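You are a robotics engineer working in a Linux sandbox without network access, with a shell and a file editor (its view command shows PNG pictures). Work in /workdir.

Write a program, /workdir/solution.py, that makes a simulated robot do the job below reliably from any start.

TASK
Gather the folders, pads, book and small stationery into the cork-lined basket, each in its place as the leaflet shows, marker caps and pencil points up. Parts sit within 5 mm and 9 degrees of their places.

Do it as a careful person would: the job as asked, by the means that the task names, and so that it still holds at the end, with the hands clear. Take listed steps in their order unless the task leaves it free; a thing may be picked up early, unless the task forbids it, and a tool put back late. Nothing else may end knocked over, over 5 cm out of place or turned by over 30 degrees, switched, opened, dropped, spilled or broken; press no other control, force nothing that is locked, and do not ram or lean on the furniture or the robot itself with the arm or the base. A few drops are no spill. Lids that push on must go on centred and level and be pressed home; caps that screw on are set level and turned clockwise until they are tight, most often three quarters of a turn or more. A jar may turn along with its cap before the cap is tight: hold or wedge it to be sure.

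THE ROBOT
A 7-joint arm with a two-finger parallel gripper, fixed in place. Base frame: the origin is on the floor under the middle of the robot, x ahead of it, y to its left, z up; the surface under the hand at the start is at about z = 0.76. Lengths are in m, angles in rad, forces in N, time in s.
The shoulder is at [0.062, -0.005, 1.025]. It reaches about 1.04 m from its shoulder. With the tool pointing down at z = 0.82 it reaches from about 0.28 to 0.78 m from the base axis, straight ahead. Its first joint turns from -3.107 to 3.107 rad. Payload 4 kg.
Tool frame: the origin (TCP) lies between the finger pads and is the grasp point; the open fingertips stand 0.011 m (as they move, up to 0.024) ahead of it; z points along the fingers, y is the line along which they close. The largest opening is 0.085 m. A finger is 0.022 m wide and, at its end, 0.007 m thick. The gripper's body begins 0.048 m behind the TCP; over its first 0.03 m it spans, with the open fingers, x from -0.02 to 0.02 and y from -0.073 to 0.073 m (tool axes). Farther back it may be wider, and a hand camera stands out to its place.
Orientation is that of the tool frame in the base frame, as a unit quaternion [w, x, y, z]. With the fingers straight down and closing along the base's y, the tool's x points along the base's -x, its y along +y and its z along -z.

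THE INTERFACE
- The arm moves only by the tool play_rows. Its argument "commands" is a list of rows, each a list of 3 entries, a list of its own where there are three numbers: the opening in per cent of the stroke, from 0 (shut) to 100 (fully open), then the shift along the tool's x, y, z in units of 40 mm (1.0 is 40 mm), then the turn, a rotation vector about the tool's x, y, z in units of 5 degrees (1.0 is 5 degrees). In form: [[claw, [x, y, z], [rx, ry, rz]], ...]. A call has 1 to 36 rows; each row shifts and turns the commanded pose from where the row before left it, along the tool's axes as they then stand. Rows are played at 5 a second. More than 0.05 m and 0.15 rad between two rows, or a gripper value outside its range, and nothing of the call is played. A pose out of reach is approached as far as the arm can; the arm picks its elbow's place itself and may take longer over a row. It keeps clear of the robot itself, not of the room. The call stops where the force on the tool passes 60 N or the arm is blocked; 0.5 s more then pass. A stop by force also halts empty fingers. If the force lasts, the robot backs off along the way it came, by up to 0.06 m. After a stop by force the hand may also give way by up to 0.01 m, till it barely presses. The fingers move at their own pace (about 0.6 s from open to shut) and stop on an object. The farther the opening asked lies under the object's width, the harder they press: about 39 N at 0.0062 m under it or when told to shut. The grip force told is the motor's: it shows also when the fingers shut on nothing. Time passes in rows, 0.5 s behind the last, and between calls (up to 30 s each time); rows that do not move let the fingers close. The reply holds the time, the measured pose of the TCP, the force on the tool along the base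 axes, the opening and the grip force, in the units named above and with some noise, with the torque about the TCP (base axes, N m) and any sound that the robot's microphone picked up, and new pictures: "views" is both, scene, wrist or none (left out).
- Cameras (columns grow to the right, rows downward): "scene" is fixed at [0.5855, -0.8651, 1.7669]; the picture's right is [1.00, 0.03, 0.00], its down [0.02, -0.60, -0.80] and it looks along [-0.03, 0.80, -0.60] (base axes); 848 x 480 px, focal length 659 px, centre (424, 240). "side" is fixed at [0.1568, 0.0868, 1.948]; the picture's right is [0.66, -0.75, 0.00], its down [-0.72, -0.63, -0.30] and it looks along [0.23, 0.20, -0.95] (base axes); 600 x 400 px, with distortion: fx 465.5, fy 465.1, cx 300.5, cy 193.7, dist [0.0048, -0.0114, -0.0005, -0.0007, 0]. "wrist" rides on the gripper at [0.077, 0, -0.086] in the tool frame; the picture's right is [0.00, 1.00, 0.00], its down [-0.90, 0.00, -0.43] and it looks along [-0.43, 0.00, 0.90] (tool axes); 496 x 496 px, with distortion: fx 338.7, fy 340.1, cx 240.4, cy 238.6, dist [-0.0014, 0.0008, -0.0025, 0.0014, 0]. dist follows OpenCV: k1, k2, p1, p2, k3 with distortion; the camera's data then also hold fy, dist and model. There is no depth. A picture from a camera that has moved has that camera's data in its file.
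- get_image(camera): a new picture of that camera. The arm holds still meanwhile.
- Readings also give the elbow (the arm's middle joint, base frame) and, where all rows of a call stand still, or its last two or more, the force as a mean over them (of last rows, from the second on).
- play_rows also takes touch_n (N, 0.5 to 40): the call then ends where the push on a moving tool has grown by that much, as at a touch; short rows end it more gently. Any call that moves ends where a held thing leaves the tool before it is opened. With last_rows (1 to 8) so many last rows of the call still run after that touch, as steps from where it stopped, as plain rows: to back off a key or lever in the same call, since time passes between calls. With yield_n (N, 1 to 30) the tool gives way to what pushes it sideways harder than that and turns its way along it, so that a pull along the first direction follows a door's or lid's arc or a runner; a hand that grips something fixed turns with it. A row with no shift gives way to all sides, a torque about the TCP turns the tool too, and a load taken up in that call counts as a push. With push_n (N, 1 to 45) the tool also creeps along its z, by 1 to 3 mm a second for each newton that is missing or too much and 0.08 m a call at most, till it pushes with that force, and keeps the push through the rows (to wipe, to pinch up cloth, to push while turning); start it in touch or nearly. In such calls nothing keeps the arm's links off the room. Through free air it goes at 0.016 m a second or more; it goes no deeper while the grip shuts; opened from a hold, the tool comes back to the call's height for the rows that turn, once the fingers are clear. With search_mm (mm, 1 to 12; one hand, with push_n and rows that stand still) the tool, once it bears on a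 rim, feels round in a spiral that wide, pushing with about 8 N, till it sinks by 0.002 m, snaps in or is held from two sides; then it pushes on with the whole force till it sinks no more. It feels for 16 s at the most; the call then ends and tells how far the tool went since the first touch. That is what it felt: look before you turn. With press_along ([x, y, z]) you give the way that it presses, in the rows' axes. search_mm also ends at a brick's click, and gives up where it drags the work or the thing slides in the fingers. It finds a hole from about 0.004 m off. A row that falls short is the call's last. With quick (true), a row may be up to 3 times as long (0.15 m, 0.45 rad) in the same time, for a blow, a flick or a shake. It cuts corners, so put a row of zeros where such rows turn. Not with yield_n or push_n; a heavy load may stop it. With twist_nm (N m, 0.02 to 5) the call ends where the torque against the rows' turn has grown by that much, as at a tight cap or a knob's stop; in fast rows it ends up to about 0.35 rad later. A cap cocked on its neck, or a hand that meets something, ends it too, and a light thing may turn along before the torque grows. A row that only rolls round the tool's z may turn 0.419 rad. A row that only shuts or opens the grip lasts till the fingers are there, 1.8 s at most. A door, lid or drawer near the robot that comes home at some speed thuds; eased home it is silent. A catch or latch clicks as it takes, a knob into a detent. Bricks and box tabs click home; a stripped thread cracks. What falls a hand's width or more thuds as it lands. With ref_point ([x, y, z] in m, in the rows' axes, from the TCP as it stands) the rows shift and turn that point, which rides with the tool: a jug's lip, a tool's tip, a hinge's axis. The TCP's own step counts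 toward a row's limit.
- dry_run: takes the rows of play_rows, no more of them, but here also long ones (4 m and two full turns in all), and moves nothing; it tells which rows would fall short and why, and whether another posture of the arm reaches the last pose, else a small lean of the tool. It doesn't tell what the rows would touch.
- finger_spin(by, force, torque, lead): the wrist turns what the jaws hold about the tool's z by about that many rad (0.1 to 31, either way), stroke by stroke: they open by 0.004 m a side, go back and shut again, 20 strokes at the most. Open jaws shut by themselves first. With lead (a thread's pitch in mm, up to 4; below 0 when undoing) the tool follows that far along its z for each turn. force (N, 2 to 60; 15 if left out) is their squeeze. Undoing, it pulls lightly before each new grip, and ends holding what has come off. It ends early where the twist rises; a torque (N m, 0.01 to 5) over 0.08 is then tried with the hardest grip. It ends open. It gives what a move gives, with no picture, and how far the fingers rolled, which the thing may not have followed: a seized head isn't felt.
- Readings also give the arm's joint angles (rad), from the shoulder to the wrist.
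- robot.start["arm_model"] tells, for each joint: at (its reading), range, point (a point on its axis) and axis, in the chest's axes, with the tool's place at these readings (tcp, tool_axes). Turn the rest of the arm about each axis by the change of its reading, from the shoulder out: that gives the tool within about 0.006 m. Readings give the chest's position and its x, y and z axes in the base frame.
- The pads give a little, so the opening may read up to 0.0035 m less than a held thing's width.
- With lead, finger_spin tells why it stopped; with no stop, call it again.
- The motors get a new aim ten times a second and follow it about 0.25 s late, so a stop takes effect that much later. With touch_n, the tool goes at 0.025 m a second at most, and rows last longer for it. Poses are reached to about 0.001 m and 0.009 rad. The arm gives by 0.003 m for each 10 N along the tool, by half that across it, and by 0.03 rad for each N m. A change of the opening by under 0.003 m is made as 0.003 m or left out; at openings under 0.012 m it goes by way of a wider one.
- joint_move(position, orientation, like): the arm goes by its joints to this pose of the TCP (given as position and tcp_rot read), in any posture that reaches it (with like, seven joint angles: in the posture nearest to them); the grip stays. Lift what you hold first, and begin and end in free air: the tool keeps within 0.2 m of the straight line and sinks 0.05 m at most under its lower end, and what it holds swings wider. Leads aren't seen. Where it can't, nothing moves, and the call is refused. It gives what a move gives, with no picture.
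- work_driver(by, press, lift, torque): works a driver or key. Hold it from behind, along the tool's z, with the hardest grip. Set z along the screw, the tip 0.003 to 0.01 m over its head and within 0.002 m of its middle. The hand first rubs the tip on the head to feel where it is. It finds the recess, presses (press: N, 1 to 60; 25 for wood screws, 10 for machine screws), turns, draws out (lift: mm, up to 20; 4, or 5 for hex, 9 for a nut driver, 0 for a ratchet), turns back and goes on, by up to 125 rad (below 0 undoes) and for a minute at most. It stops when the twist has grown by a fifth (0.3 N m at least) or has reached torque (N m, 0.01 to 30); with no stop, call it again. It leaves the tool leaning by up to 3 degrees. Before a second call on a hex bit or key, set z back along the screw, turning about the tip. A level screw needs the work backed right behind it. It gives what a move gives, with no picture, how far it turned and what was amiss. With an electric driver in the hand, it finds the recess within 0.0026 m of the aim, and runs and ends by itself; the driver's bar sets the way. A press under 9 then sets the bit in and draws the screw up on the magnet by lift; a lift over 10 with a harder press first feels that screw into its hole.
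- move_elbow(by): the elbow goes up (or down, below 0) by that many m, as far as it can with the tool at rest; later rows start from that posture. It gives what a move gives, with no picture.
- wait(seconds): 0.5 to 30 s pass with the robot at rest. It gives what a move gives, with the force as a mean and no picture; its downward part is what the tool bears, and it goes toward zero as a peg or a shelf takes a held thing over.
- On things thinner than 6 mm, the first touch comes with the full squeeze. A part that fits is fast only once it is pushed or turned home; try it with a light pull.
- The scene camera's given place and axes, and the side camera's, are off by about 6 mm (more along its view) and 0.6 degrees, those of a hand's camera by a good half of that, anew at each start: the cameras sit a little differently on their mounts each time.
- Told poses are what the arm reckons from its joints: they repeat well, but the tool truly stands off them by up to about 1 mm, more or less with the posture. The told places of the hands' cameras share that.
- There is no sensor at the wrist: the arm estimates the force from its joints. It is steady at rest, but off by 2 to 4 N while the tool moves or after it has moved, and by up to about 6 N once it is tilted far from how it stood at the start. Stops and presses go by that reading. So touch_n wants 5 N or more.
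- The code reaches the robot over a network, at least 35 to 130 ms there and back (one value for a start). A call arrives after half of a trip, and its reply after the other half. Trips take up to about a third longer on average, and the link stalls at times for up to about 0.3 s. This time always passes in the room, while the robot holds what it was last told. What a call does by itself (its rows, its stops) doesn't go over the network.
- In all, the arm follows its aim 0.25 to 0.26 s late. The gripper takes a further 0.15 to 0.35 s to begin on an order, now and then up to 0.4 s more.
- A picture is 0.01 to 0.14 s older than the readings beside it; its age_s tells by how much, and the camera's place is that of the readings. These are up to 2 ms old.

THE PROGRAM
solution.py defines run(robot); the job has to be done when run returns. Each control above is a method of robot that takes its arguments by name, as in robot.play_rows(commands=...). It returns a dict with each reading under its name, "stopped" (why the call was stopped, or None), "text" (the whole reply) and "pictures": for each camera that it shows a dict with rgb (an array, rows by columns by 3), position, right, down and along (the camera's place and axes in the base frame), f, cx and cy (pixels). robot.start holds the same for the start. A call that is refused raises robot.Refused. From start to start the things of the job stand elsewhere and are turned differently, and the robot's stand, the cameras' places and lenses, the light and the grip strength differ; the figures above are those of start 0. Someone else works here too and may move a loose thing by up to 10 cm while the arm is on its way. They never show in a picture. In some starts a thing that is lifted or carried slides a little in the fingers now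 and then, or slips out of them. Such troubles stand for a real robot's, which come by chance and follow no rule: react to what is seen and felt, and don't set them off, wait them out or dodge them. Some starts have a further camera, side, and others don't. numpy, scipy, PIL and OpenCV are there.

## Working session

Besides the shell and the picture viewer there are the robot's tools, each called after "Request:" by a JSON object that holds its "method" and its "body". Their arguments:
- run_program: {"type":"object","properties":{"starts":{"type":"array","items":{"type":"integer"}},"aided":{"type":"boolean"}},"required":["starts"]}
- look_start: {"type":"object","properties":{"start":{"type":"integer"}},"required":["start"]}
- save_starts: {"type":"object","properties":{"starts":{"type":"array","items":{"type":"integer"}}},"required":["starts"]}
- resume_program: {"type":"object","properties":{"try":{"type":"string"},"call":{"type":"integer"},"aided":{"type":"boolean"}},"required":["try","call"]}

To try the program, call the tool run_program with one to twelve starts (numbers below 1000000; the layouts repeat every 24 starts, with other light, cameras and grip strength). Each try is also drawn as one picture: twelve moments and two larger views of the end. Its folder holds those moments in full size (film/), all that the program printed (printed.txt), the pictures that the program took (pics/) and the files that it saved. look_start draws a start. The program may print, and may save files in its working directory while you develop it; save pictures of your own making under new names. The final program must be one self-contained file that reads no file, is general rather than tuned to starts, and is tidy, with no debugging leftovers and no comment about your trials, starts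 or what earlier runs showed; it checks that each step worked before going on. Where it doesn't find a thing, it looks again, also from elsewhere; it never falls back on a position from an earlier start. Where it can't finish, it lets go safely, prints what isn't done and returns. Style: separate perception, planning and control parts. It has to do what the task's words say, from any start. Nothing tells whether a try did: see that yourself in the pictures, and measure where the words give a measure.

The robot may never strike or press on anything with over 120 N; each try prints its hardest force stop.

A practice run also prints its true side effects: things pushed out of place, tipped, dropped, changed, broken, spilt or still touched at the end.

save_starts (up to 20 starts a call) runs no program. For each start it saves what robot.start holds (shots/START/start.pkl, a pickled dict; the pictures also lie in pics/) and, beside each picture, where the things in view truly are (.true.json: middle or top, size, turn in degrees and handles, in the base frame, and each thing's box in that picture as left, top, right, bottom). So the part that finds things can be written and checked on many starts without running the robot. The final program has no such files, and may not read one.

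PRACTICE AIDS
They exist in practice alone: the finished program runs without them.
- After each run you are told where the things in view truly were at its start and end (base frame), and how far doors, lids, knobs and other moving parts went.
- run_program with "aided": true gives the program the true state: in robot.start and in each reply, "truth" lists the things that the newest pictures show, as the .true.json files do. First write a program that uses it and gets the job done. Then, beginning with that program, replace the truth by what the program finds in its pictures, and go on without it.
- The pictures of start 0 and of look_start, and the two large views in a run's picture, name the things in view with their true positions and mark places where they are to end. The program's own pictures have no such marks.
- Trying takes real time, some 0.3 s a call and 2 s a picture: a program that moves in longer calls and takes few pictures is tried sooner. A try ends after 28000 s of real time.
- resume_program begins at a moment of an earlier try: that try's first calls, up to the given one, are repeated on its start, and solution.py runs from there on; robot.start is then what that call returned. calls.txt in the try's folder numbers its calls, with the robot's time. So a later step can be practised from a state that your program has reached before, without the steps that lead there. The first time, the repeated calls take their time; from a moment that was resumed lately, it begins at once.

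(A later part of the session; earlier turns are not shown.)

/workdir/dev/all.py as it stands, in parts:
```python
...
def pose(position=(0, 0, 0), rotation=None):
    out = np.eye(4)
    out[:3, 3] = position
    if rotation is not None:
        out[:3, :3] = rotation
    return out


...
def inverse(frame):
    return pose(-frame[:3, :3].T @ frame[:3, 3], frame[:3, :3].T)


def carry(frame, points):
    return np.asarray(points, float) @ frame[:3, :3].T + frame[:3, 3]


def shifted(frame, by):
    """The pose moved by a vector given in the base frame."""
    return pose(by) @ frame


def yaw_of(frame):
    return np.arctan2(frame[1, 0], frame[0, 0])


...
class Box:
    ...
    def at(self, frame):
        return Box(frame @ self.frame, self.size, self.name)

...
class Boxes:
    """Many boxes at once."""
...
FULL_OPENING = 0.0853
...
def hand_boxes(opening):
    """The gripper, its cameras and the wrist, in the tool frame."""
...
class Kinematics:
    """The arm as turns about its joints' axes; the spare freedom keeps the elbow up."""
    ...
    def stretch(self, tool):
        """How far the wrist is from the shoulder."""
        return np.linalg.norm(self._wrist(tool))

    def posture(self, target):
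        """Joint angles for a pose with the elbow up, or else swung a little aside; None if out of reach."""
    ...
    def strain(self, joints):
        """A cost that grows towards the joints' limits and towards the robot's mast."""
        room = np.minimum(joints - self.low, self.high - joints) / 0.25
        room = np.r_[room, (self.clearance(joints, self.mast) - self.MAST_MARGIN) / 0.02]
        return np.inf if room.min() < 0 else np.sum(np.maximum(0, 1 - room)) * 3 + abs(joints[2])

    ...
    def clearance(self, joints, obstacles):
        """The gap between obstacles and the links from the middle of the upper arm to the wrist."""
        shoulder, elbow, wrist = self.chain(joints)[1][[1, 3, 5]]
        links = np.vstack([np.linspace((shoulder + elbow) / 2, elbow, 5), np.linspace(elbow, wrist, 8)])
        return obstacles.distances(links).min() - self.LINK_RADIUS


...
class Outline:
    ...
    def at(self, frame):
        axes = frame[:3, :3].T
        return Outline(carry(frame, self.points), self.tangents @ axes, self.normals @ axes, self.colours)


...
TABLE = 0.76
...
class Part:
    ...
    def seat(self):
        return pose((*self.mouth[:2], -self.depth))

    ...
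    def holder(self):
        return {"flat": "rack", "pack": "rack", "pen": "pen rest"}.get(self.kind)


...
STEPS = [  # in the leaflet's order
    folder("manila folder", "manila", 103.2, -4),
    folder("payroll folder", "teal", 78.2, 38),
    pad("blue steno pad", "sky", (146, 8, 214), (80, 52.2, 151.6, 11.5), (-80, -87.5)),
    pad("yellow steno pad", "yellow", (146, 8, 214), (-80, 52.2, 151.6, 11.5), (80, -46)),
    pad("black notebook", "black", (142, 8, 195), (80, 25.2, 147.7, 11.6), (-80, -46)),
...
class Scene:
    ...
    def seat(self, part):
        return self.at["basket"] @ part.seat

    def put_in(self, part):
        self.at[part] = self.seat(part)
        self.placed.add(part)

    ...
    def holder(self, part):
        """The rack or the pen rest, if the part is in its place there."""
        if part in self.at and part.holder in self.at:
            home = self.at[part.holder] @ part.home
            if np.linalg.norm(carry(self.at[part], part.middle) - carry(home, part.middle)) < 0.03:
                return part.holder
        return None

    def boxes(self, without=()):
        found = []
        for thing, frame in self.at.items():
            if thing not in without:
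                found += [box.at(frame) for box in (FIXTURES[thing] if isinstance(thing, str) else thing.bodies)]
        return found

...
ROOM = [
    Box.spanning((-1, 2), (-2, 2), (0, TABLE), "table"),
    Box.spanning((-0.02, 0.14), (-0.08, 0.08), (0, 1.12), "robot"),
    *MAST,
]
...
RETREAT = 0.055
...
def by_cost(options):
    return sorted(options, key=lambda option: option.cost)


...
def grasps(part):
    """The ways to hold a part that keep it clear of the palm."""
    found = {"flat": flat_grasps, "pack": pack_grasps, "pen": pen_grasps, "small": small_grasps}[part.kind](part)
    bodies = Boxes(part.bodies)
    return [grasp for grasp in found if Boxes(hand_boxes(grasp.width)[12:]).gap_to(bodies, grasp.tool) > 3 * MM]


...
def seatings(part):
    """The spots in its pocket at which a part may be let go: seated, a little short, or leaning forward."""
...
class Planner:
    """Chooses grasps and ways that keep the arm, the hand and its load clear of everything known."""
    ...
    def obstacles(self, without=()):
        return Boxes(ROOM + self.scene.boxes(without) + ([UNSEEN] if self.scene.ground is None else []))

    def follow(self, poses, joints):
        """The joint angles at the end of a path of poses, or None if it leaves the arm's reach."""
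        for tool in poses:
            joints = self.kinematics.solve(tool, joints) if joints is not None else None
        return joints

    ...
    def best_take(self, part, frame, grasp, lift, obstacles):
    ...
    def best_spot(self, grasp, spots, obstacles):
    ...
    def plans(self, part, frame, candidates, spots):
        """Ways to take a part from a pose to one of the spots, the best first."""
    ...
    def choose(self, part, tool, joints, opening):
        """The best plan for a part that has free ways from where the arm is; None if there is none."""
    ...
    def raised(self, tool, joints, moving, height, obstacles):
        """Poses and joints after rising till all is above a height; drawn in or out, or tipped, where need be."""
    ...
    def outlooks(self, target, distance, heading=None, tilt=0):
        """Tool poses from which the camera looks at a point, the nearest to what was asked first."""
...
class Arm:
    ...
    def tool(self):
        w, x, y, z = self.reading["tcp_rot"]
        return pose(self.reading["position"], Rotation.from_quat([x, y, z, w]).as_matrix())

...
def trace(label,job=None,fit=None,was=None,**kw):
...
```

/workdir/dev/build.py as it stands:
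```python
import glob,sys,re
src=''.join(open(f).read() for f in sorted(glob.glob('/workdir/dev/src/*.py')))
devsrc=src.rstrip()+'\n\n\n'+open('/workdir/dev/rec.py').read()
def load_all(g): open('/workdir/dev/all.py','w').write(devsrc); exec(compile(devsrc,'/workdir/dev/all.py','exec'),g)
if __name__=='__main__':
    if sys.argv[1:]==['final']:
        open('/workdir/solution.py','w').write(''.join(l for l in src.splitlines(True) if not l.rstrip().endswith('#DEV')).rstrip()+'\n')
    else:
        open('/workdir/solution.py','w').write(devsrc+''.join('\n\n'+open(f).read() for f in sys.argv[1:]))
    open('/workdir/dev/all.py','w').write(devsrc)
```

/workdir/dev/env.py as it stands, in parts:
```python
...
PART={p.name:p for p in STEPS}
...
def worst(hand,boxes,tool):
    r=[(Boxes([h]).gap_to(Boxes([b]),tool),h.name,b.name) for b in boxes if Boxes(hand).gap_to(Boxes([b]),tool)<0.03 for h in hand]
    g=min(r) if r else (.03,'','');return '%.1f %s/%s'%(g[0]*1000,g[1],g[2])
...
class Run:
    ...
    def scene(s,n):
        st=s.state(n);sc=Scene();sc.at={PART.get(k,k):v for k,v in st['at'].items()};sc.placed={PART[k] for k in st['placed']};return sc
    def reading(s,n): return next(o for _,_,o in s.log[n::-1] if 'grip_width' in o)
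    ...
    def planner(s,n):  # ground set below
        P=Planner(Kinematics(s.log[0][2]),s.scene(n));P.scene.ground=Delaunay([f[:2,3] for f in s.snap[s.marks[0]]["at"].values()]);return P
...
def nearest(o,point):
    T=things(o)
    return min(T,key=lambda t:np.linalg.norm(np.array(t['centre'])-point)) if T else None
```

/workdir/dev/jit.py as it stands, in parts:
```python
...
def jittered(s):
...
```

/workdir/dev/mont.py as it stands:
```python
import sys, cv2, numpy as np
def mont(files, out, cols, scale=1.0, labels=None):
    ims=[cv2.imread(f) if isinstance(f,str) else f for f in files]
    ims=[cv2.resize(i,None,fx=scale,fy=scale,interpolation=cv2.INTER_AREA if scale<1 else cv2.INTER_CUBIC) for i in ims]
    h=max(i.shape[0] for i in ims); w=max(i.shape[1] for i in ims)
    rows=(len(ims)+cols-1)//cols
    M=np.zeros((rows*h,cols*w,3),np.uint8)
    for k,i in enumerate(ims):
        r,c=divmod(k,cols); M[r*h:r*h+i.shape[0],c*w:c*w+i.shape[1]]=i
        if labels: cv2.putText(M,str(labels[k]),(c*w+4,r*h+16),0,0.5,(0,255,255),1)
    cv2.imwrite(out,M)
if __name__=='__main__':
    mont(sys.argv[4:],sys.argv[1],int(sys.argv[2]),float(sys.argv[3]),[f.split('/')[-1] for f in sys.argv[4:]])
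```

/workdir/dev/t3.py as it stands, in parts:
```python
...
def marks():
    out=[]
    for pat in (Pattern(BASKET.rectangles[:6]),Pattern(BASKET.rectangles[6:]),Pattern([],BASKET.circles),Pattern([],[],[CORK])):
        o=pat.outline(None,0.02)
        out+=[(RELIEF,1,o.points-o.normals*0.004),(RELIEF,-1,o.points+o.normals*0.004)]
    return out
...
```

```bash
cd /workdir && cat > dev/t17.py <<'EOF'
from env import *
# t17 run part a b : truth of a seated part through calls a..b, with trace lines
R=Run(sys.argv[1]);p=PART[sys.argv[2]];a,b=int(sys.argv[3]),int(sys.argv[4])
sc=R.scene(b+1);B=sc.at['basket'];g=carry(B@p.seat,Z*p.size[2]/2)
L=open(R.d+'/trace.txt').read().splitlines();last=None
for n in range(a,b):
    c,k,o=R.log[n];t=nearest(o,g)
    if 'position' in o and t:
        s=str((np.round(B[:3,:3].T@(t['centre']-g)*1000).astype(int).tolist(),t.get('tilt')))
        if s!=last: print(n,c[:5],np.round(B[:3,:3].T@(o['position']-g)*1000,1),'w %.1f'%(o['grip_width']*1000),s)
        last=s
    for l in L:
        if int(l[:4])==n and ('STOP' not in l): print('      ',l[:120])
EOF
cd dev; python3 t17.py 011_start6 "yellow steno pad" 108 177; python3 t17.py 011_start1 "blue steno pad" 98 162
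```

```text
108 joint [  -3.3 -102.4  346.5] w 8.0 ([81, 27, 7], 0)
        109 basket sup 0.95 n 403 d 0.4 0.7 -0.0 r 0.0 0.0 -0.1
110 play_ [ -1.9  -0.4 167.7] w 8.0 ([0, 1, 59], 1)
        111 basket sup 0.96 n 550 d 0.8 0.2 0.0 r -0.0 0.0 0.0
112 play_ [ -2.6  -1.1 168.3] w 8.0 ([-1, 0, 60], 1)
113 play_ [ -1.7  -0.5 120.5] w 8.0 ([0, 1, 12], 1)
        113 insert aside 0.0 0.0 0.0 sunk 35.2 of 36.2 stopped False
114 play_ [ -1.7  -0.5 120.7] w 13.3 ([-2, 2, 2], 0)
115 play_ [-11.1  -1.4 174.6] w 13.3 ([-2, -5, 2], 4)
        116 seated sup 0.97 n 29 part payroll folder lean 0.0 1.7 -0.0
        116 seated sup 0.62 n 26 part blue steno pad lean 0.0 2.9 -0.0
        116 seated sup 0.67 n 66 part yellow steno pad lean -0.0 -14.1 0.0
        124 inspect sup 0.84 n 204 part yellow steno pad lean -0.0 -12.4 0.0
        128 NOTE nudge part yellow steno pad met True at 2.1
129 play_ [ -1.9   0.1 132.7] w 0.0 ([-2, -5, 2], 5)
        139 inspect sup 0.82 n 204 part yellow steno pad lean -0.0 -12.9 0.0
        143 NOTE nudge part yellow steno pad met True at 2.0
144 play_ [ -1.7   0.  132.9] w 0.0 ([-2, -1, 2], 2)
145 play_ [ -1.7  -0.4 138.2] w 0.0 ([-2, -5, 2], 5)
        154 inspect sup 0.82 n 204 part yellow steno pad lean -0.0 -13.6 0.0
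        158 NOTE nudge part yellow steno pad met True at 2.2
159 play_ [ -1.4   0.  132.9] w 0.0 ([-2, -1, 2], 3)
160 play_ [ -1.2  -0.1 137.8] w 0.0 ([-2, -5, 2], 5)
        169 inspect sup 0.85 n 204 part yellow steno pad lean -0.0 -13.6 0.0
        173 NOTE nudge part yellow steno pad met True at 2.1
174 play_ [ -0.4   0.5 133.1] w 0.0 ([-2, -1, 2], 2)
175 play_ [ -0.7   0.3 137.3] w 0.0 ([-2, -5, 2], 5)
        176 TROUBLE why it does not stay upright
        176 ==== black notebook t=452 wall 618 cpu 29
        176 plan cost 4.2 final True short 18.0 lean 0.0
98 play_ [  0.6  -0.8 116.1] w 8.0 ([0, 1, 10], 1)
         98 insert aside 0.0 0.0 0.0 sunk 39.8 of 39.2 stopped False
99 play_ [  0.6  -0.7 116.4] w 13.3 ([0, 1, 0], 0)
100 play_ [  0.3  -1.3 172.2] w 13.3 ([0, -5, 0], 4)
        101 seated sup 0.96 n 31 part payroll folder lean -0.0 1.3 -0.0
        101 seated sup 0.50 n 91 part blue steno pad lean 0.0 -12.4 0.0
        109 inspect sup 0.72 n 204 part blue steno pad lean 0.0 -12.9 0.0
        113 NOTE nudge part blue steno pad met True at -0.2
114 play_ [  0.3  -0.5 130.3] w 0.0 ([0, -1, 0], 2)
115 play_ [  0.3  -0.7 135.9] w 0.0 ([0, -5, 0], 4)
        124 inspect sup 0.71 n 203 part blue steno pad lean 0.0 -13.9 0.0
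128 play_ [  0.1 -12.9 130.3] w 0.0 ([0, -6, 0], 5)
        128 NOTE nudge part blue steno pad met True at -0.3
129 play_ [  0.3   1.6 130.5] w 0.0 ([0, 0, 0], 2)
130 play_ [  0.1   1.1 135.3] w 0.0 ([0, -6, 0], 5)
        139 inspect sup 0.70 n 201 part blue steno pad lean 0.0 -15.9 0.0
        143 NOTE nudge part blue steno pad met True at -0.1
        154 inspect sup 0.71 n 201 part blue steno pad lean 0.0 -15.7 0.0
        158 NOTE nudge part blue steno pad met False at -0.3
159 play_ [  0.5  -0.1 130.5] w 0.0 ([0, 2, 0], 1)
160 play_ [  0.3   0.2 132.2] w 0.0 ([0, -5, 0], 4)
161 play_ [  0.3  -0.1 158. ] w 0.0 ([0, -6, 0], 5)
        161 TROUBLE why it does not stay upright
        161 ==== yellow steno pad t=403 wall 552 cpu 20
        161 plan cost 2.5 final True short 9.0 lean 0.5
```

```bash
cd /workdir && cat > dev/t18.py <<'EOF'
from env import *
import re
for d in sorted(glob.glob(f'/workdir/runs/{sys.argv[1]}*'),key=lambda d:int(d.split('start')[1])):
    R=Run(d.split('/')[-1]);L=open(R.d+'/trace.txt').read().splitlines()
    for i,l in enumerate(L):
        m=re.match(r' *(\d+) NOTE nudge part (.*) met (\w+) at (\S+)',l)
        if not m: continue
        n=int(m[1]);p=PART[m[2]];B=R.scene(n).at['basket'];g=carry(B@p.seat,Z*p.size[2]/2)
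        seen=[x for x in L[:i] if 'inspect' in x][-1].split('lean')[1]
        out=[]
        for k in (n-1,n,n+1,n+2,n+4):
            o=R.log[k][2];t=nearest(o,g)
            if t and 'position' in o: e=B[:3,:3].T@(t['centre']-g)*1000;out.append('%s%.1f/%d'%('%.1f,'%e[0] if p.kind=='pen' else '',e[1],t['tilt']))
        o0,o1=R.log[n][2],R.log[n+1][2]
        print(d[-7:],n,p.name[:10],m[3][0],m[4],'seen',seen[:-5],'| drag %.1f dz %.1f F %.1f %.1f|'%((B[:3,:3].T@(np.array(o1['position'])-o0['position']))[1]*1000,(o1['position'][2]-o0['position'][2])*1000,o0['wrist_force'][2]-R.log[n-1][2]['wrist_force'][2],o1['wrist_force'][2]-R.log[n-1][2]['wrist_force'][2]),'  '.join(out))
EOF
cd dev; python3 t18.py 011
```

```text
_start0 195 red notebo T 1.5 seen  0.0 9.5 | drag -10.5 dz -0.1 F 0.9 2.3| 4.1/2  4.1/3  -0.8/1  -0.1/0  -0.1/0
_start0 562 left penci T 0.3 seen  0.2 9.3 | drag -9.5 dz 0.2 F 1.4 4.5| -0.9,4.6/3  -0.9,4.6/4  -0.9,-1.0/1  -0.9,-1.0/1  -18.6,33.6/0
_start0 720 red marker T 2.3 seen  -12.3 2.4 | drag -3.2 dz -0.1 F 0.4 2.8| -5.6,0.9/6  -5.6,0.9/6  -2.0,0.2/3  -0.6,3.0/3  -0.6,3.0/3
_start0 736 red marker T 1.6 seen  -2.3 7.3 | drag -7.8 dz 0.0 F 2.0 -1.2| -0.6,3.0/3  -0.6,3.0/3  0.8,1.6/1  0.8,1.6/1  0.8,1.6/1
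_start0 877 green mark T 1.8 seen  5.0 -7. | drag 7.0 dz -0.1 F -0.2 0.9| 1.3,-3.3/4  1.3,-3.3/4  -0.1,-1.9/2  -0.1,-1.9/2  -0.1,-1.9/2
_start1 113 blue steno T -0.2 seen  0.0 -12. | drag 12.3 dz -0.2 F 2.4 3.1| -5.3/4  -5.3/4  -1.3/2  -5.3/4  -5.3/4
_start1 128 blue steno T -0.3 seen  0.0 -13. | drag 14.5 dz 0.2 F -0.1 2.0| -5.3/4  -6.3/5  -0.3/2  -6.3/5  -6.3/5
_start1 143 blue steno T -0.1 seen  0.0 -15. | drag 15.1 dz -0.5 F -0.7 -1.3| -6.3/5  -6.3/5  -6.3/5  -6.3/5  -6.3/5
_start1 158 blue steno F -0.3 seen  0.0 -15. | drag 15.0 dz 0.3 F 5.0 5.4| -6.3/5  -6.3/5  1.7/1  -5.3/4  -6.3/5
_start1 193 blue steno T -0.3 seen  0.0 -15. | drag 14.7 dz -0.4 F 0.1 -0.5| -6.1/5  -6.1/5  -6.1/5  -6.1/5  -6.1/5
_start1 208 blue steno F -0.4 seen  0.0 -15. | drag 15.2 dz 0.3 F 4.3 5.5| -6.1/5  -6.1/5  1.9/1  -6.1/5  -6.1/5
_start1 224 blue steno T -0.4 seen  0.0 -15. | drag 15.1 dz 0.1 F -0.9 1.6| -6.1/5  -6.1/5  -0.1/2  -6.1/5  -6.1/5
_start1 240 blue steno T -0.4 seen  0.0 -15. | drag 15.3 dz -0.2 F 0.8 0.1| -6.1/5  -6.1/5  -6.1/5  -6.1/5
_start1 303 blue steno T -0.1 seen  0.0 -15. | drag 15.4 dz -0.4 F -0.2 -2.9| -6.0/5  -6.0/5  -6.0/5  -6.0/5  -6.0/5
_start1 318 blue steno T -0.3 seen  0.0 -15. | drag 14.8 dz -0.4 F 2.9 1.3| -6.0/5  -6.0/5  -6.0/5  -6.0/5  -6.0/5
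_start1 333 blue steno T -0.3 seen  0.0 -15. | drag 15.7 dz 0.2 F -1.1 2.5| -6.0/5  -6.0/5  -0.0/1  3.0/0  3.0/0
_start2 121 blue steno T 0.8 seen  -0.0 -13. | drag 12.9 dz 0.2 F 0.5 1.4| -6.3/4  -6.3/4  -2.7/2  -7.0/5  -7.0/5
_start2 136 blue steno T 0.7 seen  -0.0 -14. | drag 14.7 dz -0.6 F 0.6 -0.8| -7.0/5  -7.0/5  -7.0/5  -7.0/5  -7.0/5
_start2 151 blue steno T 0.5 seen  -0.0 -15. | drag 16.1 dz 0.3 F 0.8 3.7| -7.0/5  -7.0/5  0.1/1  -7.0/5  -7.0/5
_start2 166 blue steno T 0.7 seen  -0.0 -15. | drag 14.8 dz -0.2 F 1.9 1.0| -7.0/5  -7.0/5  -7.0/5  -7.0/5  -7.0/5
_start2 201 blue steno T 0.6 seen  -0.0 -15. | drag 15.3 dz 0.1 F 0.8 -0.4| -6.9/5  -6.9/5  -6.9/5  -6.9/5  -6.9/5
_start2 216 blue steno T 0.8 seen  -0.0 -15. | drag 14.9 dz -0.1 F 1.7 0.9| -6.9/5  -6.9/5  -6.9/5  -6.9/5  -6.9/5
_start2 231 blue steno T 0.6 seen  -0.0 -15. | drag 15.6 dz 0.3 F -0.8 0.8| -6.9/5  -6.9/5  -0.5/1  1.6/0  1.6/0
_start2 303 red notebo T 0.5 seen  -0.0 -7. | drag 6.4 dz 0.2 F 1.7 3.2| -4.0/3  -3.3/3  -1.9/2  -4.0/3  -4.0/3
_start2 320 red notebo T 0.6 seen  -0.0 -8. | drag 8.2 dz -0.1 F 1.5 2.0| -4.0/3  -4.0/3  0.2/1  -4.0/3  -4.0/3
_start2 337 red notebo T 0.4 seen  -0.0 -8. | drag 7.8 dz 0.1 F 0.5 3.3| -4.0/3  -4.0/3  0.2/1  -4.0/3  -4.0/3
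_start2 354 red notebo T 0.7 seen  -0.0 -9. | drag 8.8 dz 0.1 F 0.9 2.2| -4.0/3  -4.0/3  -2.6/2  -4.0/3  -4.0/3
_start2 718 right penc T -0.4 seen  7.6 -4.2 | drag 3.6 dz 0.3 F 2.1 3.6| 3.8,-2.3/3  4.5,-1.6/3  -0.4,0.6/0  -0.4,0.6/0  4.3,-36.9/0
_start4 116 blue steno F -1.2 seen  0.0 -9.8 | drag 9.9 dz 0.2 F 4.7 5.8| -4.6/3  -3.6/3  1.4/0  1.4/0  1.4/0
_start4 218 red notebo F -1.1 seen  0.0 -9.8 | drag 9.5 dz 0.0 F 5.7 6.0| -3.7/3  -3.7/3  1.3/0  1.3/0  1.3/0
_start6 128 yellow ste T 2.1 seen  -0.0 -12. | drag 12.3 dz -0.2 F 1.1 -0.4| -4.7/4  -4.7/4  -4.7/5  -4.7/5  -4.7/5
_start6 143 yellow ste T 2.0 seen  -0.0 -12. | drag 12.4 dz 0.2 F -0.2 2.0| -4.7/5  -4.7/5  -0.5/2  -4.7/5  -4.7/5
_start6 158 yellow ste T 2.2 seen  -0.0 -13. | drag 13.4 dz 0.0 F 2.9 3.8| -4.7/5  -4.7/5  -0.5/3  -4.7/5  -4.7/5
_start6 173 yellow ste T 2.1 seen  -0.0 -13. | drag 13.6 dz 0.3 F 1.8 1.5| -4.7/5  -4.7/5  -0.5/2  -4.7/5  -4.7/5
_start6 208 yellow ste T 2.1 seen  -0.0 -13. | drag 13.4 dz 0.2 F 1.7 2.8| -5.2/5  -5.2/5  -1.0/3  -5.2/5  -5.2/5
_start6 223 yellow ste T 2.1 seen  -0.0 -13. | drag 13.1 dz 0.3 F 2.3 3.6| -5.2/5  -5.2/5  -1.0/2  -5.2/5  -5.2/5
_start6 238 yellow ste T 2.0 seen  -0.0 -13. | drag 13.1 dz 0.5 F 0.5 4.5| -5.2/5  -5.2/5  0.4/1  3.2/0  3.2/0
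_start8 242 red notebo F -0.6 seen  -0.0 -10.5 | drag 10.0 dz 0.1 F 4.2 4.8| -3.2/3  -3.2/3  2.5/0  -4.6/4  -4.6/4
_start8 259 red notebo T -0.5 seen  -0.0 -12.9 | drag 12.8 dz 0.3 F 0.9 3.7| -4.6/4  -4.6/4  -0.4/2  -4.6/5  -4.6/5
_start8 275 red notebo T -0.2 seen  -0.0 -13.7 | drag 14.1 dz 0.0 F 0.9 2.0| -4.6/5  -4.6/4  1.0/1  2.5/0  2.5/0
start10 84 payroll fo T 0.5 seen  -0.0 7. | drag -7.3 dz 0.1 F 1.1 1.3| 4.9/1  4.9/1  1.9/0  5.9/2  5.9/2
start10 99 payroll fo T 0.6 seen  -0.0 9. | drag -8.9 dz 0.0 F 0.5 2.1| 5.9/2  5.9/2  1.9/0  -2.1/2  -2.1/2
start10 114 payroll fo T 0.4 seen  0.0 -8.3 | drag 7.6 dz 0.0 F 0.8 3.9| -2.1/2  -2.1/2  -0.1/1  -3.1/3  -3.1/3
start10 129 payroll fo T 0.2 seen  0.0 -10.6 | drag 9.5 dz 0.4 F 0.9 1.9| -3.1/3  -3.1/3  -0.1/2  -4.1/4
start10 194 payroll fo T 0.5 seen  0.0 -12.0 | drag 11.3 dz 0.3 F 1.4 2.8| -4.1/4  -4.1/4  -0.1/2  -4.1/4  -4.1/4
start10 209 payroll fo T 0.4 seen  0.0 -13.2 | drag 13.1 dz 0.4 F 0.7 1.4| -4.1/4  -4.1/4  -0.1/2  -4.1/4  -4.1/4
start10 224 payroll fo T 0.4 seen  0.0 -13.4 | drag 13.2 dz 0.4 F 0.2 3.3| -4.1/4  -4.1/4  0.9/2  -4.1/4  -4.1/4
start10 239 payroll fo F 0.2 seen  0.0 -13.6 | drag 14.1 dz 0.5 F 4.8 7.6| -4.1/4  -4.1/4  2.9/1  1.9/1  3.9/0
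start11 172 yellow ste T 0.1 seen  0.0 14. | drag -14.3 dz 0.1 F 0.7 2.4| 7.0/4  8.0/4  -0.0/1  -1.0/0  -1.0/0
```

```bash
cd /workdir; grep -v "as much as" runs/011_start8/trace.txt | sed -n '14,60p' | cut -c1-130
```

```text
  31 track sup 0.85 n 94 d 0.0 -0.1 0.2 r 0.1 0.0 0.0
  33 near sup 0.87 n 84 d 0.0 0.2 0.2 r 0.1 -0.0 -0.0
  36 grip width 6.0 want 6.0
  40 basket sup 0.98 n 525 d -0.2 0.1 -0.0 r 0.0 0.0 0.1
  42 basket sup 0.97 n 599 d 0.6 -0.2 0.0 r -0.0 -0.0 0.0
  44 insert aside 0.0 0.0 0.0 sunk 47.5 of 48.2 stopped False
  47 seated sup 0.93 n 68 part manila folder lean -0.0 -14.2 -0.0
  55 inspect sup 0.77 n 151 part manila folder lean -0.0 -14.3 -0.0
  55 TROUBLE why there is no way to set it upright
  55 ==== payroll folder t=145 wall 185 cpu 17
  55 plan cost 1.9 final False short -2.8 lean 2.1
  59 track sup 0.38 n 96 d 0.0 -0.1 -0.1 r -0.1 -0.0 -0.0
  61 near sup 0.44 n 84 d 0.0 -0.4 -0.1 r 0.2 0.0 -0.2
  64 grip width 6.0 want 6.0
  71 ==== payroll folder t=186 wall 253 cpu 25
  71 plan cost 1.9 final False short -2.8 lean 2.1
  74 track sup 0.39 n 96 d 0.0 -0.2 -0.0 r 0.1 -0.0 0.4
  76 near sup 0.46 n 84 d 0.0 -0.2 -0.1 r 0.1 0.0 -0.4
  79 grip width 6.0 want 6.0
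  86 ==== payroll folder t=221 wall 313 cpu 33
  86 plan cost 1.9 final False short -2.8 lean 2.1
  89 track sup 0.51 n 96 d 0.0 -0.2 -0.1 r 0.2 -0.0 0.0
  91 near sup 0.60 n 84 d 0.0 -0.2 -0.1 r 0.1 0.0 -0.0
  94 grip width 6.0 want 6.0
 101 ==== payroll folder t=258 wall 372 cpu 41
 101 plan cost 1.9 final False short -2.8 lean 2.1
 104 track sup 0.42 n 96 d 0.0 -0.1 -0.1 r -0.1 -0.0 -0.1
 106 near sup 0.45 n 84 d 0.0 -0.4 -0.1 r 0.3 0.0 -0.1
 109 grip width 6.0 want 6.0
 116 ==== payroll folder t=296 wall 454 cpu 50
 116 plan cost 1.9 final False short -2.8 lean 2.1
 119 track sup 0.51 n 96 d 0.0 -0.2 -0.1 r 0.2 -0.0 0.1
 121 near sup 0.51 n 84 d 0.0 -0.2 -0.1 r 0.0 0.0 -0.4
 124 grip width 6.0 want 6.0
 131 ==== payroll folder t=331 wall 523 cpu 59
 131 plan cost 1.9 final False short -2.8 lean 2.1
 134 track sup 0.41 n 96 d 0.0 -0.1 -0.1 r -0.0 -0.0 -0.1
 136 near sup 0.43 n 84 d 0.0 -0.3 -0.0 r 0.2 -0.0 0.2
 139 grip width 6.0 want 6.0
 146 ==== blue steno pad t=368 wall 581 cpu 67
 146 plan cost 0.3 final True short 0.0 lean 0.0
 149 track sup 0.70 n 96 d -0.2 -0.0 -0.1 r 0.2 -0.0 -0.0
 151 near sup 0.55 n 108 d 0.0 -0.2 -0.1 r -0.1 0.0 0.1
 154 grip width 8.0 want 8.0
 158 basket sup 0.96 n 534 d -0.4 -0.0 -0.0 r -0.0 0.0 -0.0
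 160 basket sup 0.95 n 442 d 0.1 -0.3 -0.0 r -0.0 0.0 -0.0
 162 insert aside 0.0 0.0 0.0 sunk 47.7 of 48.2 stopped False
```

```bash
cd /workdir/dev && cat > t19.py <<'EOF'
from env import *
R=Run(sys.argv[1]);n=int(sys.argv[2]);p=PART[sys.argv[3]];P=R.planner(n+1);sc=P.scene;o=R.reading(n)
print('holder',sc.holder(p),sc.at[p][:3,3],np.degrees(yaw_of(sc.at[p])),'basket',sc.at['basket'][:3,3],np.degrees(yaw_of(sc.at['basket'])))
ob=P.obstacles(without=[p]);G=by_cost(grasps(p))
for g in G:
    t=P.best_take(p,sc.at[p],g,P.LIFTS[sc.holder(p)],ob);s=P.best_spot(g,seatings(p),ob)
    if t or s:
        tilt=np.degrees(np.arctan2(g.tool[0,2],-g.tool[2,2]))
        if g.cost<float(sys.argv[4]) : print('cost %.1f side %+d tilt %.0f off %.0f z %.0f'%(g.cost,np.sign(g.tool[0,0]),tilt,g.tool[0,3]*1000,(g.tool[2,3]-p.size[2])*1000),'take',t and round(t.cost,1),'spot',s and round(s.cost,1))
EOF
python3 t19.py 011_start8 55 "payroll folder" 4 | head -50; python3 t19.py 011_start8 71 "payroll folder" 2 | head
```

```text
holder rack [0.1834 0.6879 0.765 ] 42.53623209974119 basket [0.48   0.3675 0.8157] -44.91830127876644
cost 1.0 side +1 tilt 20 off -4 z -0 take 0.4 spot None
cost 1.7 side +1 tilt 30 off -6 z -1 take 0.4 spot None
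cost 2.3 side +1 tilt 40 off -8 z -2 take 0.4 spot None
cost 2.7 side -1 tilt 20 off -4 z -0 take 0.4 spot None
cost 2.8 side +1 tilt 20 off -5 z 6 take 0.4 spot None
cost 3.3 side -1 tilt 30 off -6 z -1 take 0.4 spot None
cost 3.5 side +1 tilt 30 off -8 z 4 take 0.4 spot None
holder rack [0.1834 0.6879 0.765 ] 42.536232099741184 basket [0.48   0.3675 0.8157] -44.91830127876644
cost 1.0 side +1 tilt 20 off -4 z -0 take 0.4 spot None
cost 1.7 side +1 tilt 30 off -6 z -1 take 0.4 spot None
```

```bash
cd /workdir/dev && cat t15.py; python3 t19.py 011_start8 55 "payroll folder" 40 | grep -v "spot None" | head -20; cat jit.py; cat /tmp/ja.txt /tmp/jb.txt | cut -c1-200 | head -50
```

```text
from jit import *
def upto(s,name):
    k,sc=known(s) if s<100 else jittered(s);P=Planner(k,sc)
    for p in STEPS:
        if p.name==name: return k,sc,P,p
        sc.put_in(p)
if __name__=='__main__':
    k,sc,P,p=upto(int(sys.argv[1]),sys.argv[2]);ob=P.obstacles([p]);bx=ROOM+sc.boxes([p]);B=sc.at['basket']
    for g in by_cost(grasps(p))[:int(sys.argv[3])]:
        lift=P.LIFTS[sc.holder(p)];t=P.best_take(p,sc.at[p],g,lift,ob);s=P.best_spot(g,seatings(p),ob);T=sc.at[p]@by_cost(takes(p,sc.at[p],g,lift))[0].tool
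        print('%.1f'%g.cost,g.tool[:3,2].round(2),g.tool[:3,0].round(1),'x%.0f'%(g.tool[0,3]*1000),'take',t and '%.1f'%t.cost,worst(hand_boxes(g.wide),bx,T),'str %.2f'%k.stretch(T),k.posture(T) is not None,'| spot',s and '%.1f'%s.cost,worst(hand_boxes(g.ajar),bx,B@p.seat@g.tool))
holder rack [0.1834 0.6879 0.765 ] 42.53623209974119 basket [0.48   0.3675 0.8157] -44.91830127876644
cost 4.3 side +1 tilt -10 off 3 z 11 take None spot 11.5
cost 4.6 side -1 tilt -10 off 3 z 11 take None spot 11.5
cost 5.0 side +1 tilt 30 off -9 z 9 take 0.4 spot 11.4
cost 6.6 side -1 tilt 30 off -9 z 9 take 0.4 spot 11.5
cost 7.6 side +1 tilt 0 off 40 z 11 take None spot 12.4
cost 8.3 side +1 tilt 20 off -46 z 10 take 0.4 spot 14.0
cost 8.6 side -1 tilt -0 off 40 z 11 take None spot 12.5
cost 9.0 side +1 tilt -20 off -34 z 10 take None spot 10.7
cost 9.0 side +1 tilt 30 off -49 z 9 take 0.4 spot 14.5
cost 9.3 side -1 tilt -20 off -34 z 10 take None spot 10.8
cost 9.6 side +1 tilt -30 off -31 z 9 take None spot 14.1
cost 10.0 side -1 tilt 20 off -46 z 10 take 0.4 spot 14.0
cost 10.0 side -1 tilt -30 off -31 z 9 take None spot 14.2
cost 10.6 side -1 tilt 30 off -49 z 9 take 0.4 spot 14.5
cost 13.0 side +1 tilt -20 off -74 z 10 take None spot 11.9
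cost 13.3 side -1 tilt -20 off -74 z 10 take None spot 12.0
cost 13.6 side +1 tilt -30 off -71 z 9 take None spot 11.2
cost 14.0 side -1 tilt -30 off -71 z 9 take None spot 11.3
from env import *
S=pickle.load(open('/workdir/dev/scenes.pkl','rb'));K=pickle.load(open('/workdir/dev/kins.pkl','rb'))
def finish(sc):
    sc.ground=Delaunay([f[:2,3] for f in sc.at.values()]);return sc
def known(s):
    sc=Scene();sc.at={PART.get(n,n):f for n,f in S[s].items()};return Kinematics(K[s]),finish(sc)
def jittered(s):
    r=np.random.default_rng(s);U=r.uniform;k=Kinematics(K[s%11]);sc=Scene()
    B=upright(U(.43,.49),U(.29,.41),CORK_TOP,-45*DEG) if s%2 else upright(U(.49,.51),U(-.14,.04),CORK_TOP,-90*DEG);sc.at['basket']=B
    def put(thing,boxes,xs,ys,yaws,m):
        for _ in range(3000):
            f=upright(*carry(B,(U(*xs),U(*ys),0))[:2],TABLE,yaw_of(B)+U(*yaws)*DEG)
            flat=lambda bs:Boxes([Box(pose((*b.frame[:2,3],0),b.frame[:3,:3]),b.size) if b.frame[2,2]>.99 or abs(b.frame[2,2])<.1 else b for b in bs])
            if flat([b.at(f) for b in boxes]).gap_to(flat(sc.boxes()))>m: sc.at[thing]=f;return f
        raise RuntimeError(thing)
    f=put('rack',FIXTURES['rack'],(-.42,-.355),(-.03,.09),(67,103),.003);sc.at.update({p:f@p.home for p in RACKED})
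    f=put('pen rest',FIXTURES['pen rest'],(.31,.35),(-.03,.03),(75,105),.018);sc.at.update({p:f@p.home for p in PENS})
    put('leaflet',[solid('l',(-215,215),(-5,260),(0,50))],(.26,.45),(.14,.17),(-10,4),.0)
    for p in STEPS:
        if p.kind=='small': put(p,p.bodies,(-.22,.51),(-.21,.05),(0,360),.018)
    return k,finish(sc)
if __name__=='__main__':
  for s in map(int,sys.argv[1:]):
    k,sc=known(s) if s<100 else jittered(s);P=Planner(k,sc)
    tool=next(P.outlooks(sc.at['basket'][:3,3],.45));q=k.posture(tool);op=FULL_OPENING;out=[];t0=time.time()
    for p in STEPS:
        for leg in range(3):
            t=time.time();a=P.choose(p,tool,q,op)
            if a is None: out.append('%s NO PLAN %.0fs'%(p.name,time.time()-t));break
            end=sc.at['basket']@a.spot.frame@a.grasp.tool;tool=end@pose(-Z*RETREAT);q=P.follow([tool],k.posture(end));op=a.grasp.ajar
            g=a.grasp.tool;tip=carry(g,Z*fingertip(a.grasp.width))
            msg='%s %.1f (g%.1f t%.1f s%.1f)'%(p.name,a.cost,a.grasp.cost,a.take.cost,a.spot.cost)
            if len(sys.argv)==2: print(msg,'tilt %.0f tip x%.0f bite %.0f short %.0f lean %.1f %.0fs'%(np.degrees(np.arccos(-g[2,2])),tip[0]*1000,(p.size[2]-tip[2])*1000,(a.spot.frame[2,3]+p.depth)*1000,np.degrees(np.arccos(min(1,a.spot.frame[2,2]))),time.time()-t))
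            if not a.spot.final: out.append('DETOUR '+msg+' %.0fs'%(time.time()-t));sc.at[p]=sc.at['basket']@a.spot.frame;continue
            if a.cost>10 or leg: out.append(msg)
            break
        sc.put_in(p)
    print(s,'%.0fs'%(time.time()-t0),'; '.join(out),flush=True)
100 28s 
102 35s DETOUR red stapler 7.9 (g3.1 t4.8 s0.0) 8s; red stapler 7.2 (g2.4 t0.0 s4.8)
104 855s book NO PLAN 34s; left pencil NO PLAN 39s; right pencil NO PLAN 34s; red marker NO PLAN 43s; green marker NO PLAN 25s; blue marker NO PLAN 54s; yellow stapler NO PLAN 150s; red stapler NO PLA
106 34s 
108 33s 
110 35s 
112 48s 
114 32s 
116 39s battery pack 13.1 (g1.7 t3.2 s8.3); red stapler 10.9 (g3.1 t2.1 s5.7)
118 52s yellow stapler 10.1 (g2.5 t3.3 s4.3)
120 33s 
122 37s 
124 30s battery pack 11.4 (g2.0 t0.0 s9.4)
126 52s yellow steno pad 14.5 (g4.1 t5.7 s4.7)
128 29s yellow stapler 13.2 (g3.7 t4.9 s4.6)
130 36s 
101 26s 
103 24s battery pack 10.2 (g2.0 t0.0 s8.2)
105 158s manila folder NO PLAN 58s; payroll folder 15.3 (g6.3 t1.5 s7.4); yellow steno pad 15.3 (g5.7 t1.5 s8.2)
107 22s 
109 362s DETOUR manila folder 0.6 (g0.3 t0.3 s0.0) 77s; DETOUR manila folder 0.6 (g0.3 t0.3 s0.0) 160s; DETOUR manila folder 0.6 (g0.3 t0.3 s0.0) 94s
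111 24s 
113 38s 
115 27s 
117 44s DETOUR red stapler 10.6 (g3.1 t7.5 s0.0) 7s; red stapler 6.0 (g2.4 t0.0 s3.6)
119 274s DETOUR manila folder 0.3 (g0.3 t0.0 s0.0) 85s; DETOUR manila folder 0.3 (g0.3 t0.0 s0.0) 90s; DETOUR manila folder 0.3 (g0.3 t0.0 s0.0) 68s
121 28s 
123 28s yellow stapler 10.5 (g5.0 t0.0 s5.5)
125 40s 
127 29s 
129 36s battery pack NO PLAN 2s
131 35s DETOUR battery pack 5.4 (g4.0 t1.3 s0.0) 2s; battery pack 1.7 (g0.7 t0.4 s0.6)
```

```bash
cd /workdir/dev && python3 - <<'EOF'
from jit import *
for n in range(12):
    R=Run('011_start%d'%n);sc=R.scene(R.marks[0]+1);B=sc.at['basket'];r=inverse(B)@sc.at['rack'];q=inverse(B)@sc.at['pen rest']
    print(n,B[:2,3],'%.0f'%np.degrees(yaw_of(B)),'rack',r[:2,3],'%.0f'%np.degrees(yaw_of(r)),'R %.2f'%np.linalg.norm(sc.at[STEPS[1]][:2,3]),'pens',q[:2,3],'%.0f'%np.degrees(yaw_of(q)),'seatR %.2f'%np.linalg.norm(sc.seat(STEPS[0])[:2,3]), Kinematics(R.log[0][2]).shoulder)
for s in (104,105,109,119,129):
    k,sc=jittered(s);B=sc.at['basket'];r=inverse(B)@sc.at['rack'];q=inverse(B)@sc.at['pen rest']
    print(s,B[:2,3],'%.0f'%np.degrees(yaw_of(B)),'rack',r[:2,3],'%.0f'%np.degrees(yaw_of(r)),'R %.2f'%np.linalg.norm(sc.at[STEPS[1]][:2,3]),'pens',q[:2,3],'%.0f'%np.degrees(yaw_of(q)),'seatR %.2f'%np.linalg.norm(sc.seat(STEPS[0])[:2,3]),k.shoulder)
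EOF
python3 t15.py 109 "manila folder" 14
```

```text
0 [0.4455 0.332 ] -45 rack [-0.4195 -0.0229] 86 R 0.65 pens [0.3338 0.0213] 91 seatR 0.66 [ 0.062  -0.0049  1.0249]
1 [ 0.4992 -0.0304] -90 rack [-0.4062  0.0282] 67 R 0.68 pens [0.3314 0.0019] 104 seatR 0.60 [ 0.0598 -0.0053  1.0249]
2 [0.4448 0.3331] -45 rack [-0.3752 -0.0222] 98 R 0.62 pens [0.3461 0.0136] 89 seatR 0.66 [ 0.0596 -0.0056  1.0246]
3 [0.4807 0.2965] -45 rack [-0.3882  0.0889] 98 R 0.70 pens [0.3396 0.0126] 93 seatR 0.67 [ 0.0653 -0.001   1.0248]
4 [ 0.4996 -0.031 ] -90 rack [-0.3677  0.0104] 88 R 0.63 pens [0.3279 0.0151] 91 seatR 0.60 [ 0.0617 -0.005   1.0249]
5 [ 0.5002 -0.1309] -90 rack [-0.3862  0.0102] 89 R 0.59 pens [0.3548 0.0356] 90 seatR 0.62 [ 0.0598 -0.0054  1.0249]
6 [0.4802 0.2964] -45 rack [-0.3829  0.0086] 79 R 0.63 pens [ 0.3106 -0.009 ] 87 seatR 0.67 [ 0.0647 -0.0029  1.0247]
7 [0.5007 0.0195] -90 rack [-0.3876  0.0391] 76 R 0.71 pens [0.3327 0.0242] 90 seatR 0.60 [ 0.0609 -0.0053  1.0251]
8 [0.4798 0.3677] -45 rack [-0.398   0.0153] 88 R 0.71 pens [ 0.337  -0.0328] 80 seatR 0.71 [ 0.0651 -0.0017  1.0248]
9 [0.4451 0.4028] -45 rack [-0.3608 -0.0291] 89 R 0.68 pens [0.3324 0.0243] 90 seatR 0.70 [ 0.0595 -0.0053  1.0249]
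10 [0.4986 0.0205] -90 rack [-0.3766  0.0881] 84 R 0.73 pens [ 0.3165 -0.0106] 75 seatR 0.60 [ 0.0633 -0.0044  1.0247]
11 [0.499  0.0686] -90 rack [-0.3737  0.0209] 84 R 0.71 pens [0.3422 0.0263] 87 seatR 0.61 [ 0.0587 -0.0053  1.0248]
104 [ 0.5068 -0.0154] -90 rack [-0.406 -0.015] 81 R 0.66 pens [0.3402 0.0141] 87 seatR 0.61 [ 0.0598 -0.0054  1.0249]
105 [0.4683 0.409 ] -45 rack [-0.4137  0.0308] 81 R 0.77 pens [0.3182 0.023 ] 91 seatR 0.72 [ 0.0647 -0.0029  1.0247]
109 [0.4626 0.391 ] -45 rack [-0.3712  0.0098] 89 R 0.71 pens [ 0.3178 -0.0209] 90 seatR 0.71 [ 0.0633 -0.0044  1.0247]
119 [0.4874 0.3779] -45 rack [-0.3668 -0.0128] 94 R 0.68 pens [0.311  0.0038] 76 seatR 0.72 [ 0.0595 -0.0053  1.0249]
129 [0.4531 0.3181] -45 rack [-0.3616  0.0771] 95 R 0.69 pens [0.3417 0.0246] 86 seatR 0.66 [ 0.0651 -0.0017  1.0248]
0.3 [ 0.  0. -1.] [1. 0. 0.] x0 take None 13.5 finger/payroll folder str 0.74 False | spot None 30.0 /
0.3 [ 0.17  0.   -0.98] [1.  0.  0.2] x-2 take 0.3 11.8 finger/payroll folder str 0.70 True | spot None 30.0 /
1.0 [-0.17 -0.   -0.98] [ 1.   0.  -0.2] x2 take None 11.8 finger/payroll folder str 0.78 False | spot None 30.0 /
1.0 [ 0.34  0.   -0.94] [0.9 0.  0.3] x-4 take 0.4 9.6 finger/payroll folder str 0.65 True | spot None 30.0 /
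1.3 [-0. -0. -1.] [-1.  0.  0.] x0 take None 13.5 finger/payroll folder str 0.74 False | spot None 30.0 /
1.3 [-0.17 -0.   -0.98] [-1.   0.   0.2] x2 take None 11.8 finger/payroll folder str 0.78 False | spot None 30.0 /
1.7 [-0.34 -0.   -0.94] [ 0.9  0.  -0.3] x4 take None 9.6 finger/payroll folder str 0.82 False | spot None 30.0 /
1.7 [ 0.5   0.   -0.87] [0.9 0.  0.5] x-6 take 0.5 6.0 finger/payroll folder str 0.61 True | spot None 30.0 /
2.0 [ 0.17  0.   -0.98] [-1.   0.  -0.2] x-2 take 0.3 11.8 finger/payroll folder str 0.70 True | spot None 30.0 /
2.0 [-0.34 -0.   -0.94] [-0.9  0.   0.3] x4 take None 9.6 finger/payroll folder str 0.82 False | spot None 30.0 /
2.1 [ 0.  0. -1.] [1. 0. 0.] x0 take None 17.3 finger/payroll folder str 0.74 False | spot None 30.0 /
2.1 [ 0.17  0.   -0.98] [1.  0.  0.2] x-3 take 0.7 15.6 finger/payroll folder str 0.70 True | spot None 30.0 /
2.3 [-0.5  -0.   -0.87] [ 0.9  0.  -0.5] x6 take None 6.0 finger/payroll folder str 0.86 False | spot None 30.0 /
2.3 [ 0.64  0.   -0.77] [0.8 0.  0.6] x-8 take 4.7 1.4 finger/payroll folder str 0.57 True | spot None 30.0 /
```

```bash
cd /workdir/dev && cat > t20.py <<'EOF'
from jit import *
s=int(sys.argv[1]);k,sc=jittered(s);P=Planner(k,sc);p=PART[sys.argv[2]]
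for q in STEPS:
    if q is p: break
    sc.put_in(q)
tool=next(P.outlooks(sc.at['basket'][:3,3],.45));q=k.posture(tool)
a=P.choose(p,tool,q,FULL_OPENING)
if a is None:
    ob=P.obstacles([p]);bx=ROOM+sc.boxes([p])
    for pl in itertools.islice(P.plans(p,sc.at[p],grasps(p),seatings(p)),5): print('plan',pl.cost)
    sys.exit()
end=sc.at['basket']@a.spot.frame@a.grasp.tool;tool=end@pose(-Z*RETREAT);q=P.follow([tool],k.posture(end));sc.put_in(p)
print(a.cost,tool,q,k.strain(q),k.stretch(tool));ob=P.obstacles();bx=ROOM+sc.boxes();hb=hand_boxes(a.grasp.ajar);H=Boxes(hb)
print(worst(hb,bx,tool),k.clearance(q,ob))
for h in TABLE+np.array([0, 0.09, 0.13, 0.18, 0.22, 0.245, 0.265, 0.3, 0.36]):
    print(h,len(list(P.raised(tool,q,H,h,ob))))
for dz in np.arange(0,.25,.02):
    t=shifted(tool,Z*dz);q=P.follow([t],q);print('%.2f'%dz,worst(hb,bx,t),q)
EOF
python3 t20.py 104 "battery pack"; python3 t20.py 129 "battery pack"; python3 t15.py 129 "battery pack" 40
```

```text
3.769566176477366 [[-0.866  -0.      0.5     0.4586]
 [-0.      1.      0.     -0.0275]
 [-0.5     0.     -0.866   0.8888]
 [ 0.      0.      0.      1.    ]] [-0.4949  0.2699 -0.45    2.4076 -1.1156 -0.0787 -1.9176] 2.6919970376209177 0.2783057827476086
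30.0 / 0.053020773215300014
0.76 1
0.85 1
0.89 1
0.94 0
0.98 0
1.005 0
1.025 0
1.06 0
1.12 0
0.00 30.0 / [-0.4949  0.2699 -0.45    2.4076 -1.1156 -0.0787 -1.9176]
0.02 30.0 / [-0.5053  0.2043 -0.45    2.3756 -2.4797 -0.0735 -0.5613]
0.04 30.0 / None
0.06 30.0 / None
0.08 30.0 / None
0.10 30.0 / None
0.12 30.0 / None
0.14 30.0 / None
0.16 30.0 / None
0.18 30.0 / None
0.20 30.0 / None
0.22 30.0 / None
0.24 30.0 / None
0.0 [ 0.    0.5  -0.87] [ 0.  -0.9 -0.5] x0 take None -42.3 camera/red notebook str 0.52 True | spot 0.5 4.1 pad/cork
0.3 [ 0.    0.42 -0.91] [ 0.  -0.9 -0.4] x0 take None -41.3 camera/red notebook str 0.52 True | spot 0.2 4.2 pad/cork
0.3 [ 0.    0.57 -0.82] [ 0.  -0.8 -0.6] x0 take None -43.1 camera/red notebook str 0.52 True | spot 2.0 4.1 pad/cork
0.7 [ 0.    0.34 -0.94] [ 0.  -0.9 -0.3] x0 take None -40.2 camera/red notebook str 0.52 True | spot 1.2 4.2 pad/cork
0.7 [ 0.    0.64 -0.77] [ 0.  -0.8 -0.6] x0 take None -43.8 camera/red notebook str 0.52 True | spot 4.5 4.0 pad/cork
1.0 [ 0.    0.26 -0.97] [ 0.  -1.  -0.3] x0 take None -36.0 camera/red notebook str 0.52 True | spot 3.7 1.8 plug/black notebook
1.0 [ 0.    0.71 -0.71] [ 0.  -0.7 -0.7] x0 take None -44.4 camera/red notebook str 0.52 True | spot None 3.9 pad/cork
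1.0 [ 0.    0.5  -0.87] [0.  0.9 0.5] x0 take None -29.6 wrist/red notebook str 0.52 True | spot 5.5 -5.6 camera/black notebook
1.3 [ 0.    0.77 -0.64] [ 0.  -0.6 -0.8] x0 take None -44.9 camera/red notebook str 0.53 True | spot None 3.8 pad/cork
1.3 [ 0.    0.42 -0.91] [0.  0.9 0.4] x0 take None -28.0 wrist/red notebook str 0.52 True | spot 4.6 -14.3 camera/black notebook
1.3 [ 0.    0.57 -0.82] [0.  0.8 0.6] x0 take None -31.5 wrist/red notebook str 0.52 True | spot 1.8 3.6 camera/black notebook
1.7 [ 0.    0.34 -0.94] [0.  0.9 0.3] x0 take None -26.5 wrist/red notebook str 0.52 True | spot 6.0 -19.1 camera/black notebook
1.7 [ 0.    0.64 -0.77] [0.  0.8 0.6] x0 take None -33.4 wrist/red notebook str 0.52 True | spot 2.9 4.0 pad/cork
1.7 [ 0.    0.82 -0.57] [ 0.  -0.6 -0.8] x0 take None -45.3 wrist/black notebook str 0.53 True | spot None -2.5 camera/rim
2.0 [ 0.    0.87 -0.5 ] [ 0.  -0.5 -0.9] x0 take None -57.3 wrist/black notebook str 0.54 True | spot None -9.6 camera/rim
2.0 [ 0.    0.26 -0.97] [0.  1.  0.3] x0 take None -15.3 wrist/red notebook str 0.52 True | spot 8.2 -15.5 camera/blue steno pad
2.0 [ 0.    0.71 -0.71] [0.  0.7 0.7] x0 take None -34.5 wrist/red notebook str 0.52 True | spot None 3.9 pad/cork
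2.3 [ 0.    0.77 -0.64] [0.  0.6 0.8] x0 take None -35.7 camera/red notebook str 0.53 True | spot None 3.8 pad/cork
2.7 [ 0.    0.82 -0.57] [0.  0.6 0.8] x0 take None -45.3 wrist/black notebook str 0.53 True | spot None 3.7 pad/cork
3.0 [ 0.    0.87 -0.5 ] [0.  0.5 0.9] x0 take None -57.3 wrist/black notebook str 0.54 True | spot None 3.7 pad/cork
3.0 [ 0.71  0.   -0.71] [0.7 0.  0.7] x-29 take None 4.4 finger/rim str 0.30 True | spot None -16.2 finger/red notebook
3.0 [-0.71 -0.   -0.71] [-0.7  0.   0.7] x29 take None -47.7 wrist/book str 0.77 False | spot None -16.2 finger/black notebook
3.2 [ 0.82  0.   -0.57] [0.6 0.  0.8] x-32 take None -0.2 finger/rim str 0.26 True | spot None -16.2 finger/red notebook
3.2 [-0.82 -0.   -0.57] [-0.6  0.   0.8] x32 take None -47.7 wrist/book str 0.81 False | spot None -16.2 finger/black notebook
3.4 [ 0.91  0.   -0.42] [0.4 0.  0.9] x-34 take None -6.0 finger/rim str 0.25 False | spot None -22.0 camera/red notebook
3.4 [-0.91 -0.   -0.42] [-0.4  0.   0.9] x34 take None -50.2 palm/book str 0.84 False | spot None -16.2 finger/black notebook
4.0 [ 0.71  0.   -0.71] [-0.7  0.  -0.7] x-29 take None 4.4 finger/rim str 0.30 True | spot None -16.4 camera/red notebook
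4.0 [-0.71 -0.   -0.71] [ 0.7  0.  -0.7] x29 take None -57.7 camera/book str 0.77 False | spot None -16.2 finger/black notebook
4.2 [ 0.82  0.   -0.57] [-0.6  0.  -0.8] x-32 take None -0.2 finger/rim str 0.26 True | spot None -16.2 finger/red notebook
4.2 [-0.82 -0.   -0.57] [ 0.6  0.  -0.8] x32 take None -47.7 wrist/book str 0.81 False | spot None -16.2 finger/black notebook
4.4 [ 0.91  0.   -0.42] [-0.4  0.  -0.9] x-34 take None -6.0 finger/rim str 0.25 False | spot None -36.0 camera/cork
4.4 [-0.91 -0.   -0.42] [ 0.4  0.  -0.9] x34 take None -50.2 palm/book str 0.84 False | spot None -33.2 camera/rim
```

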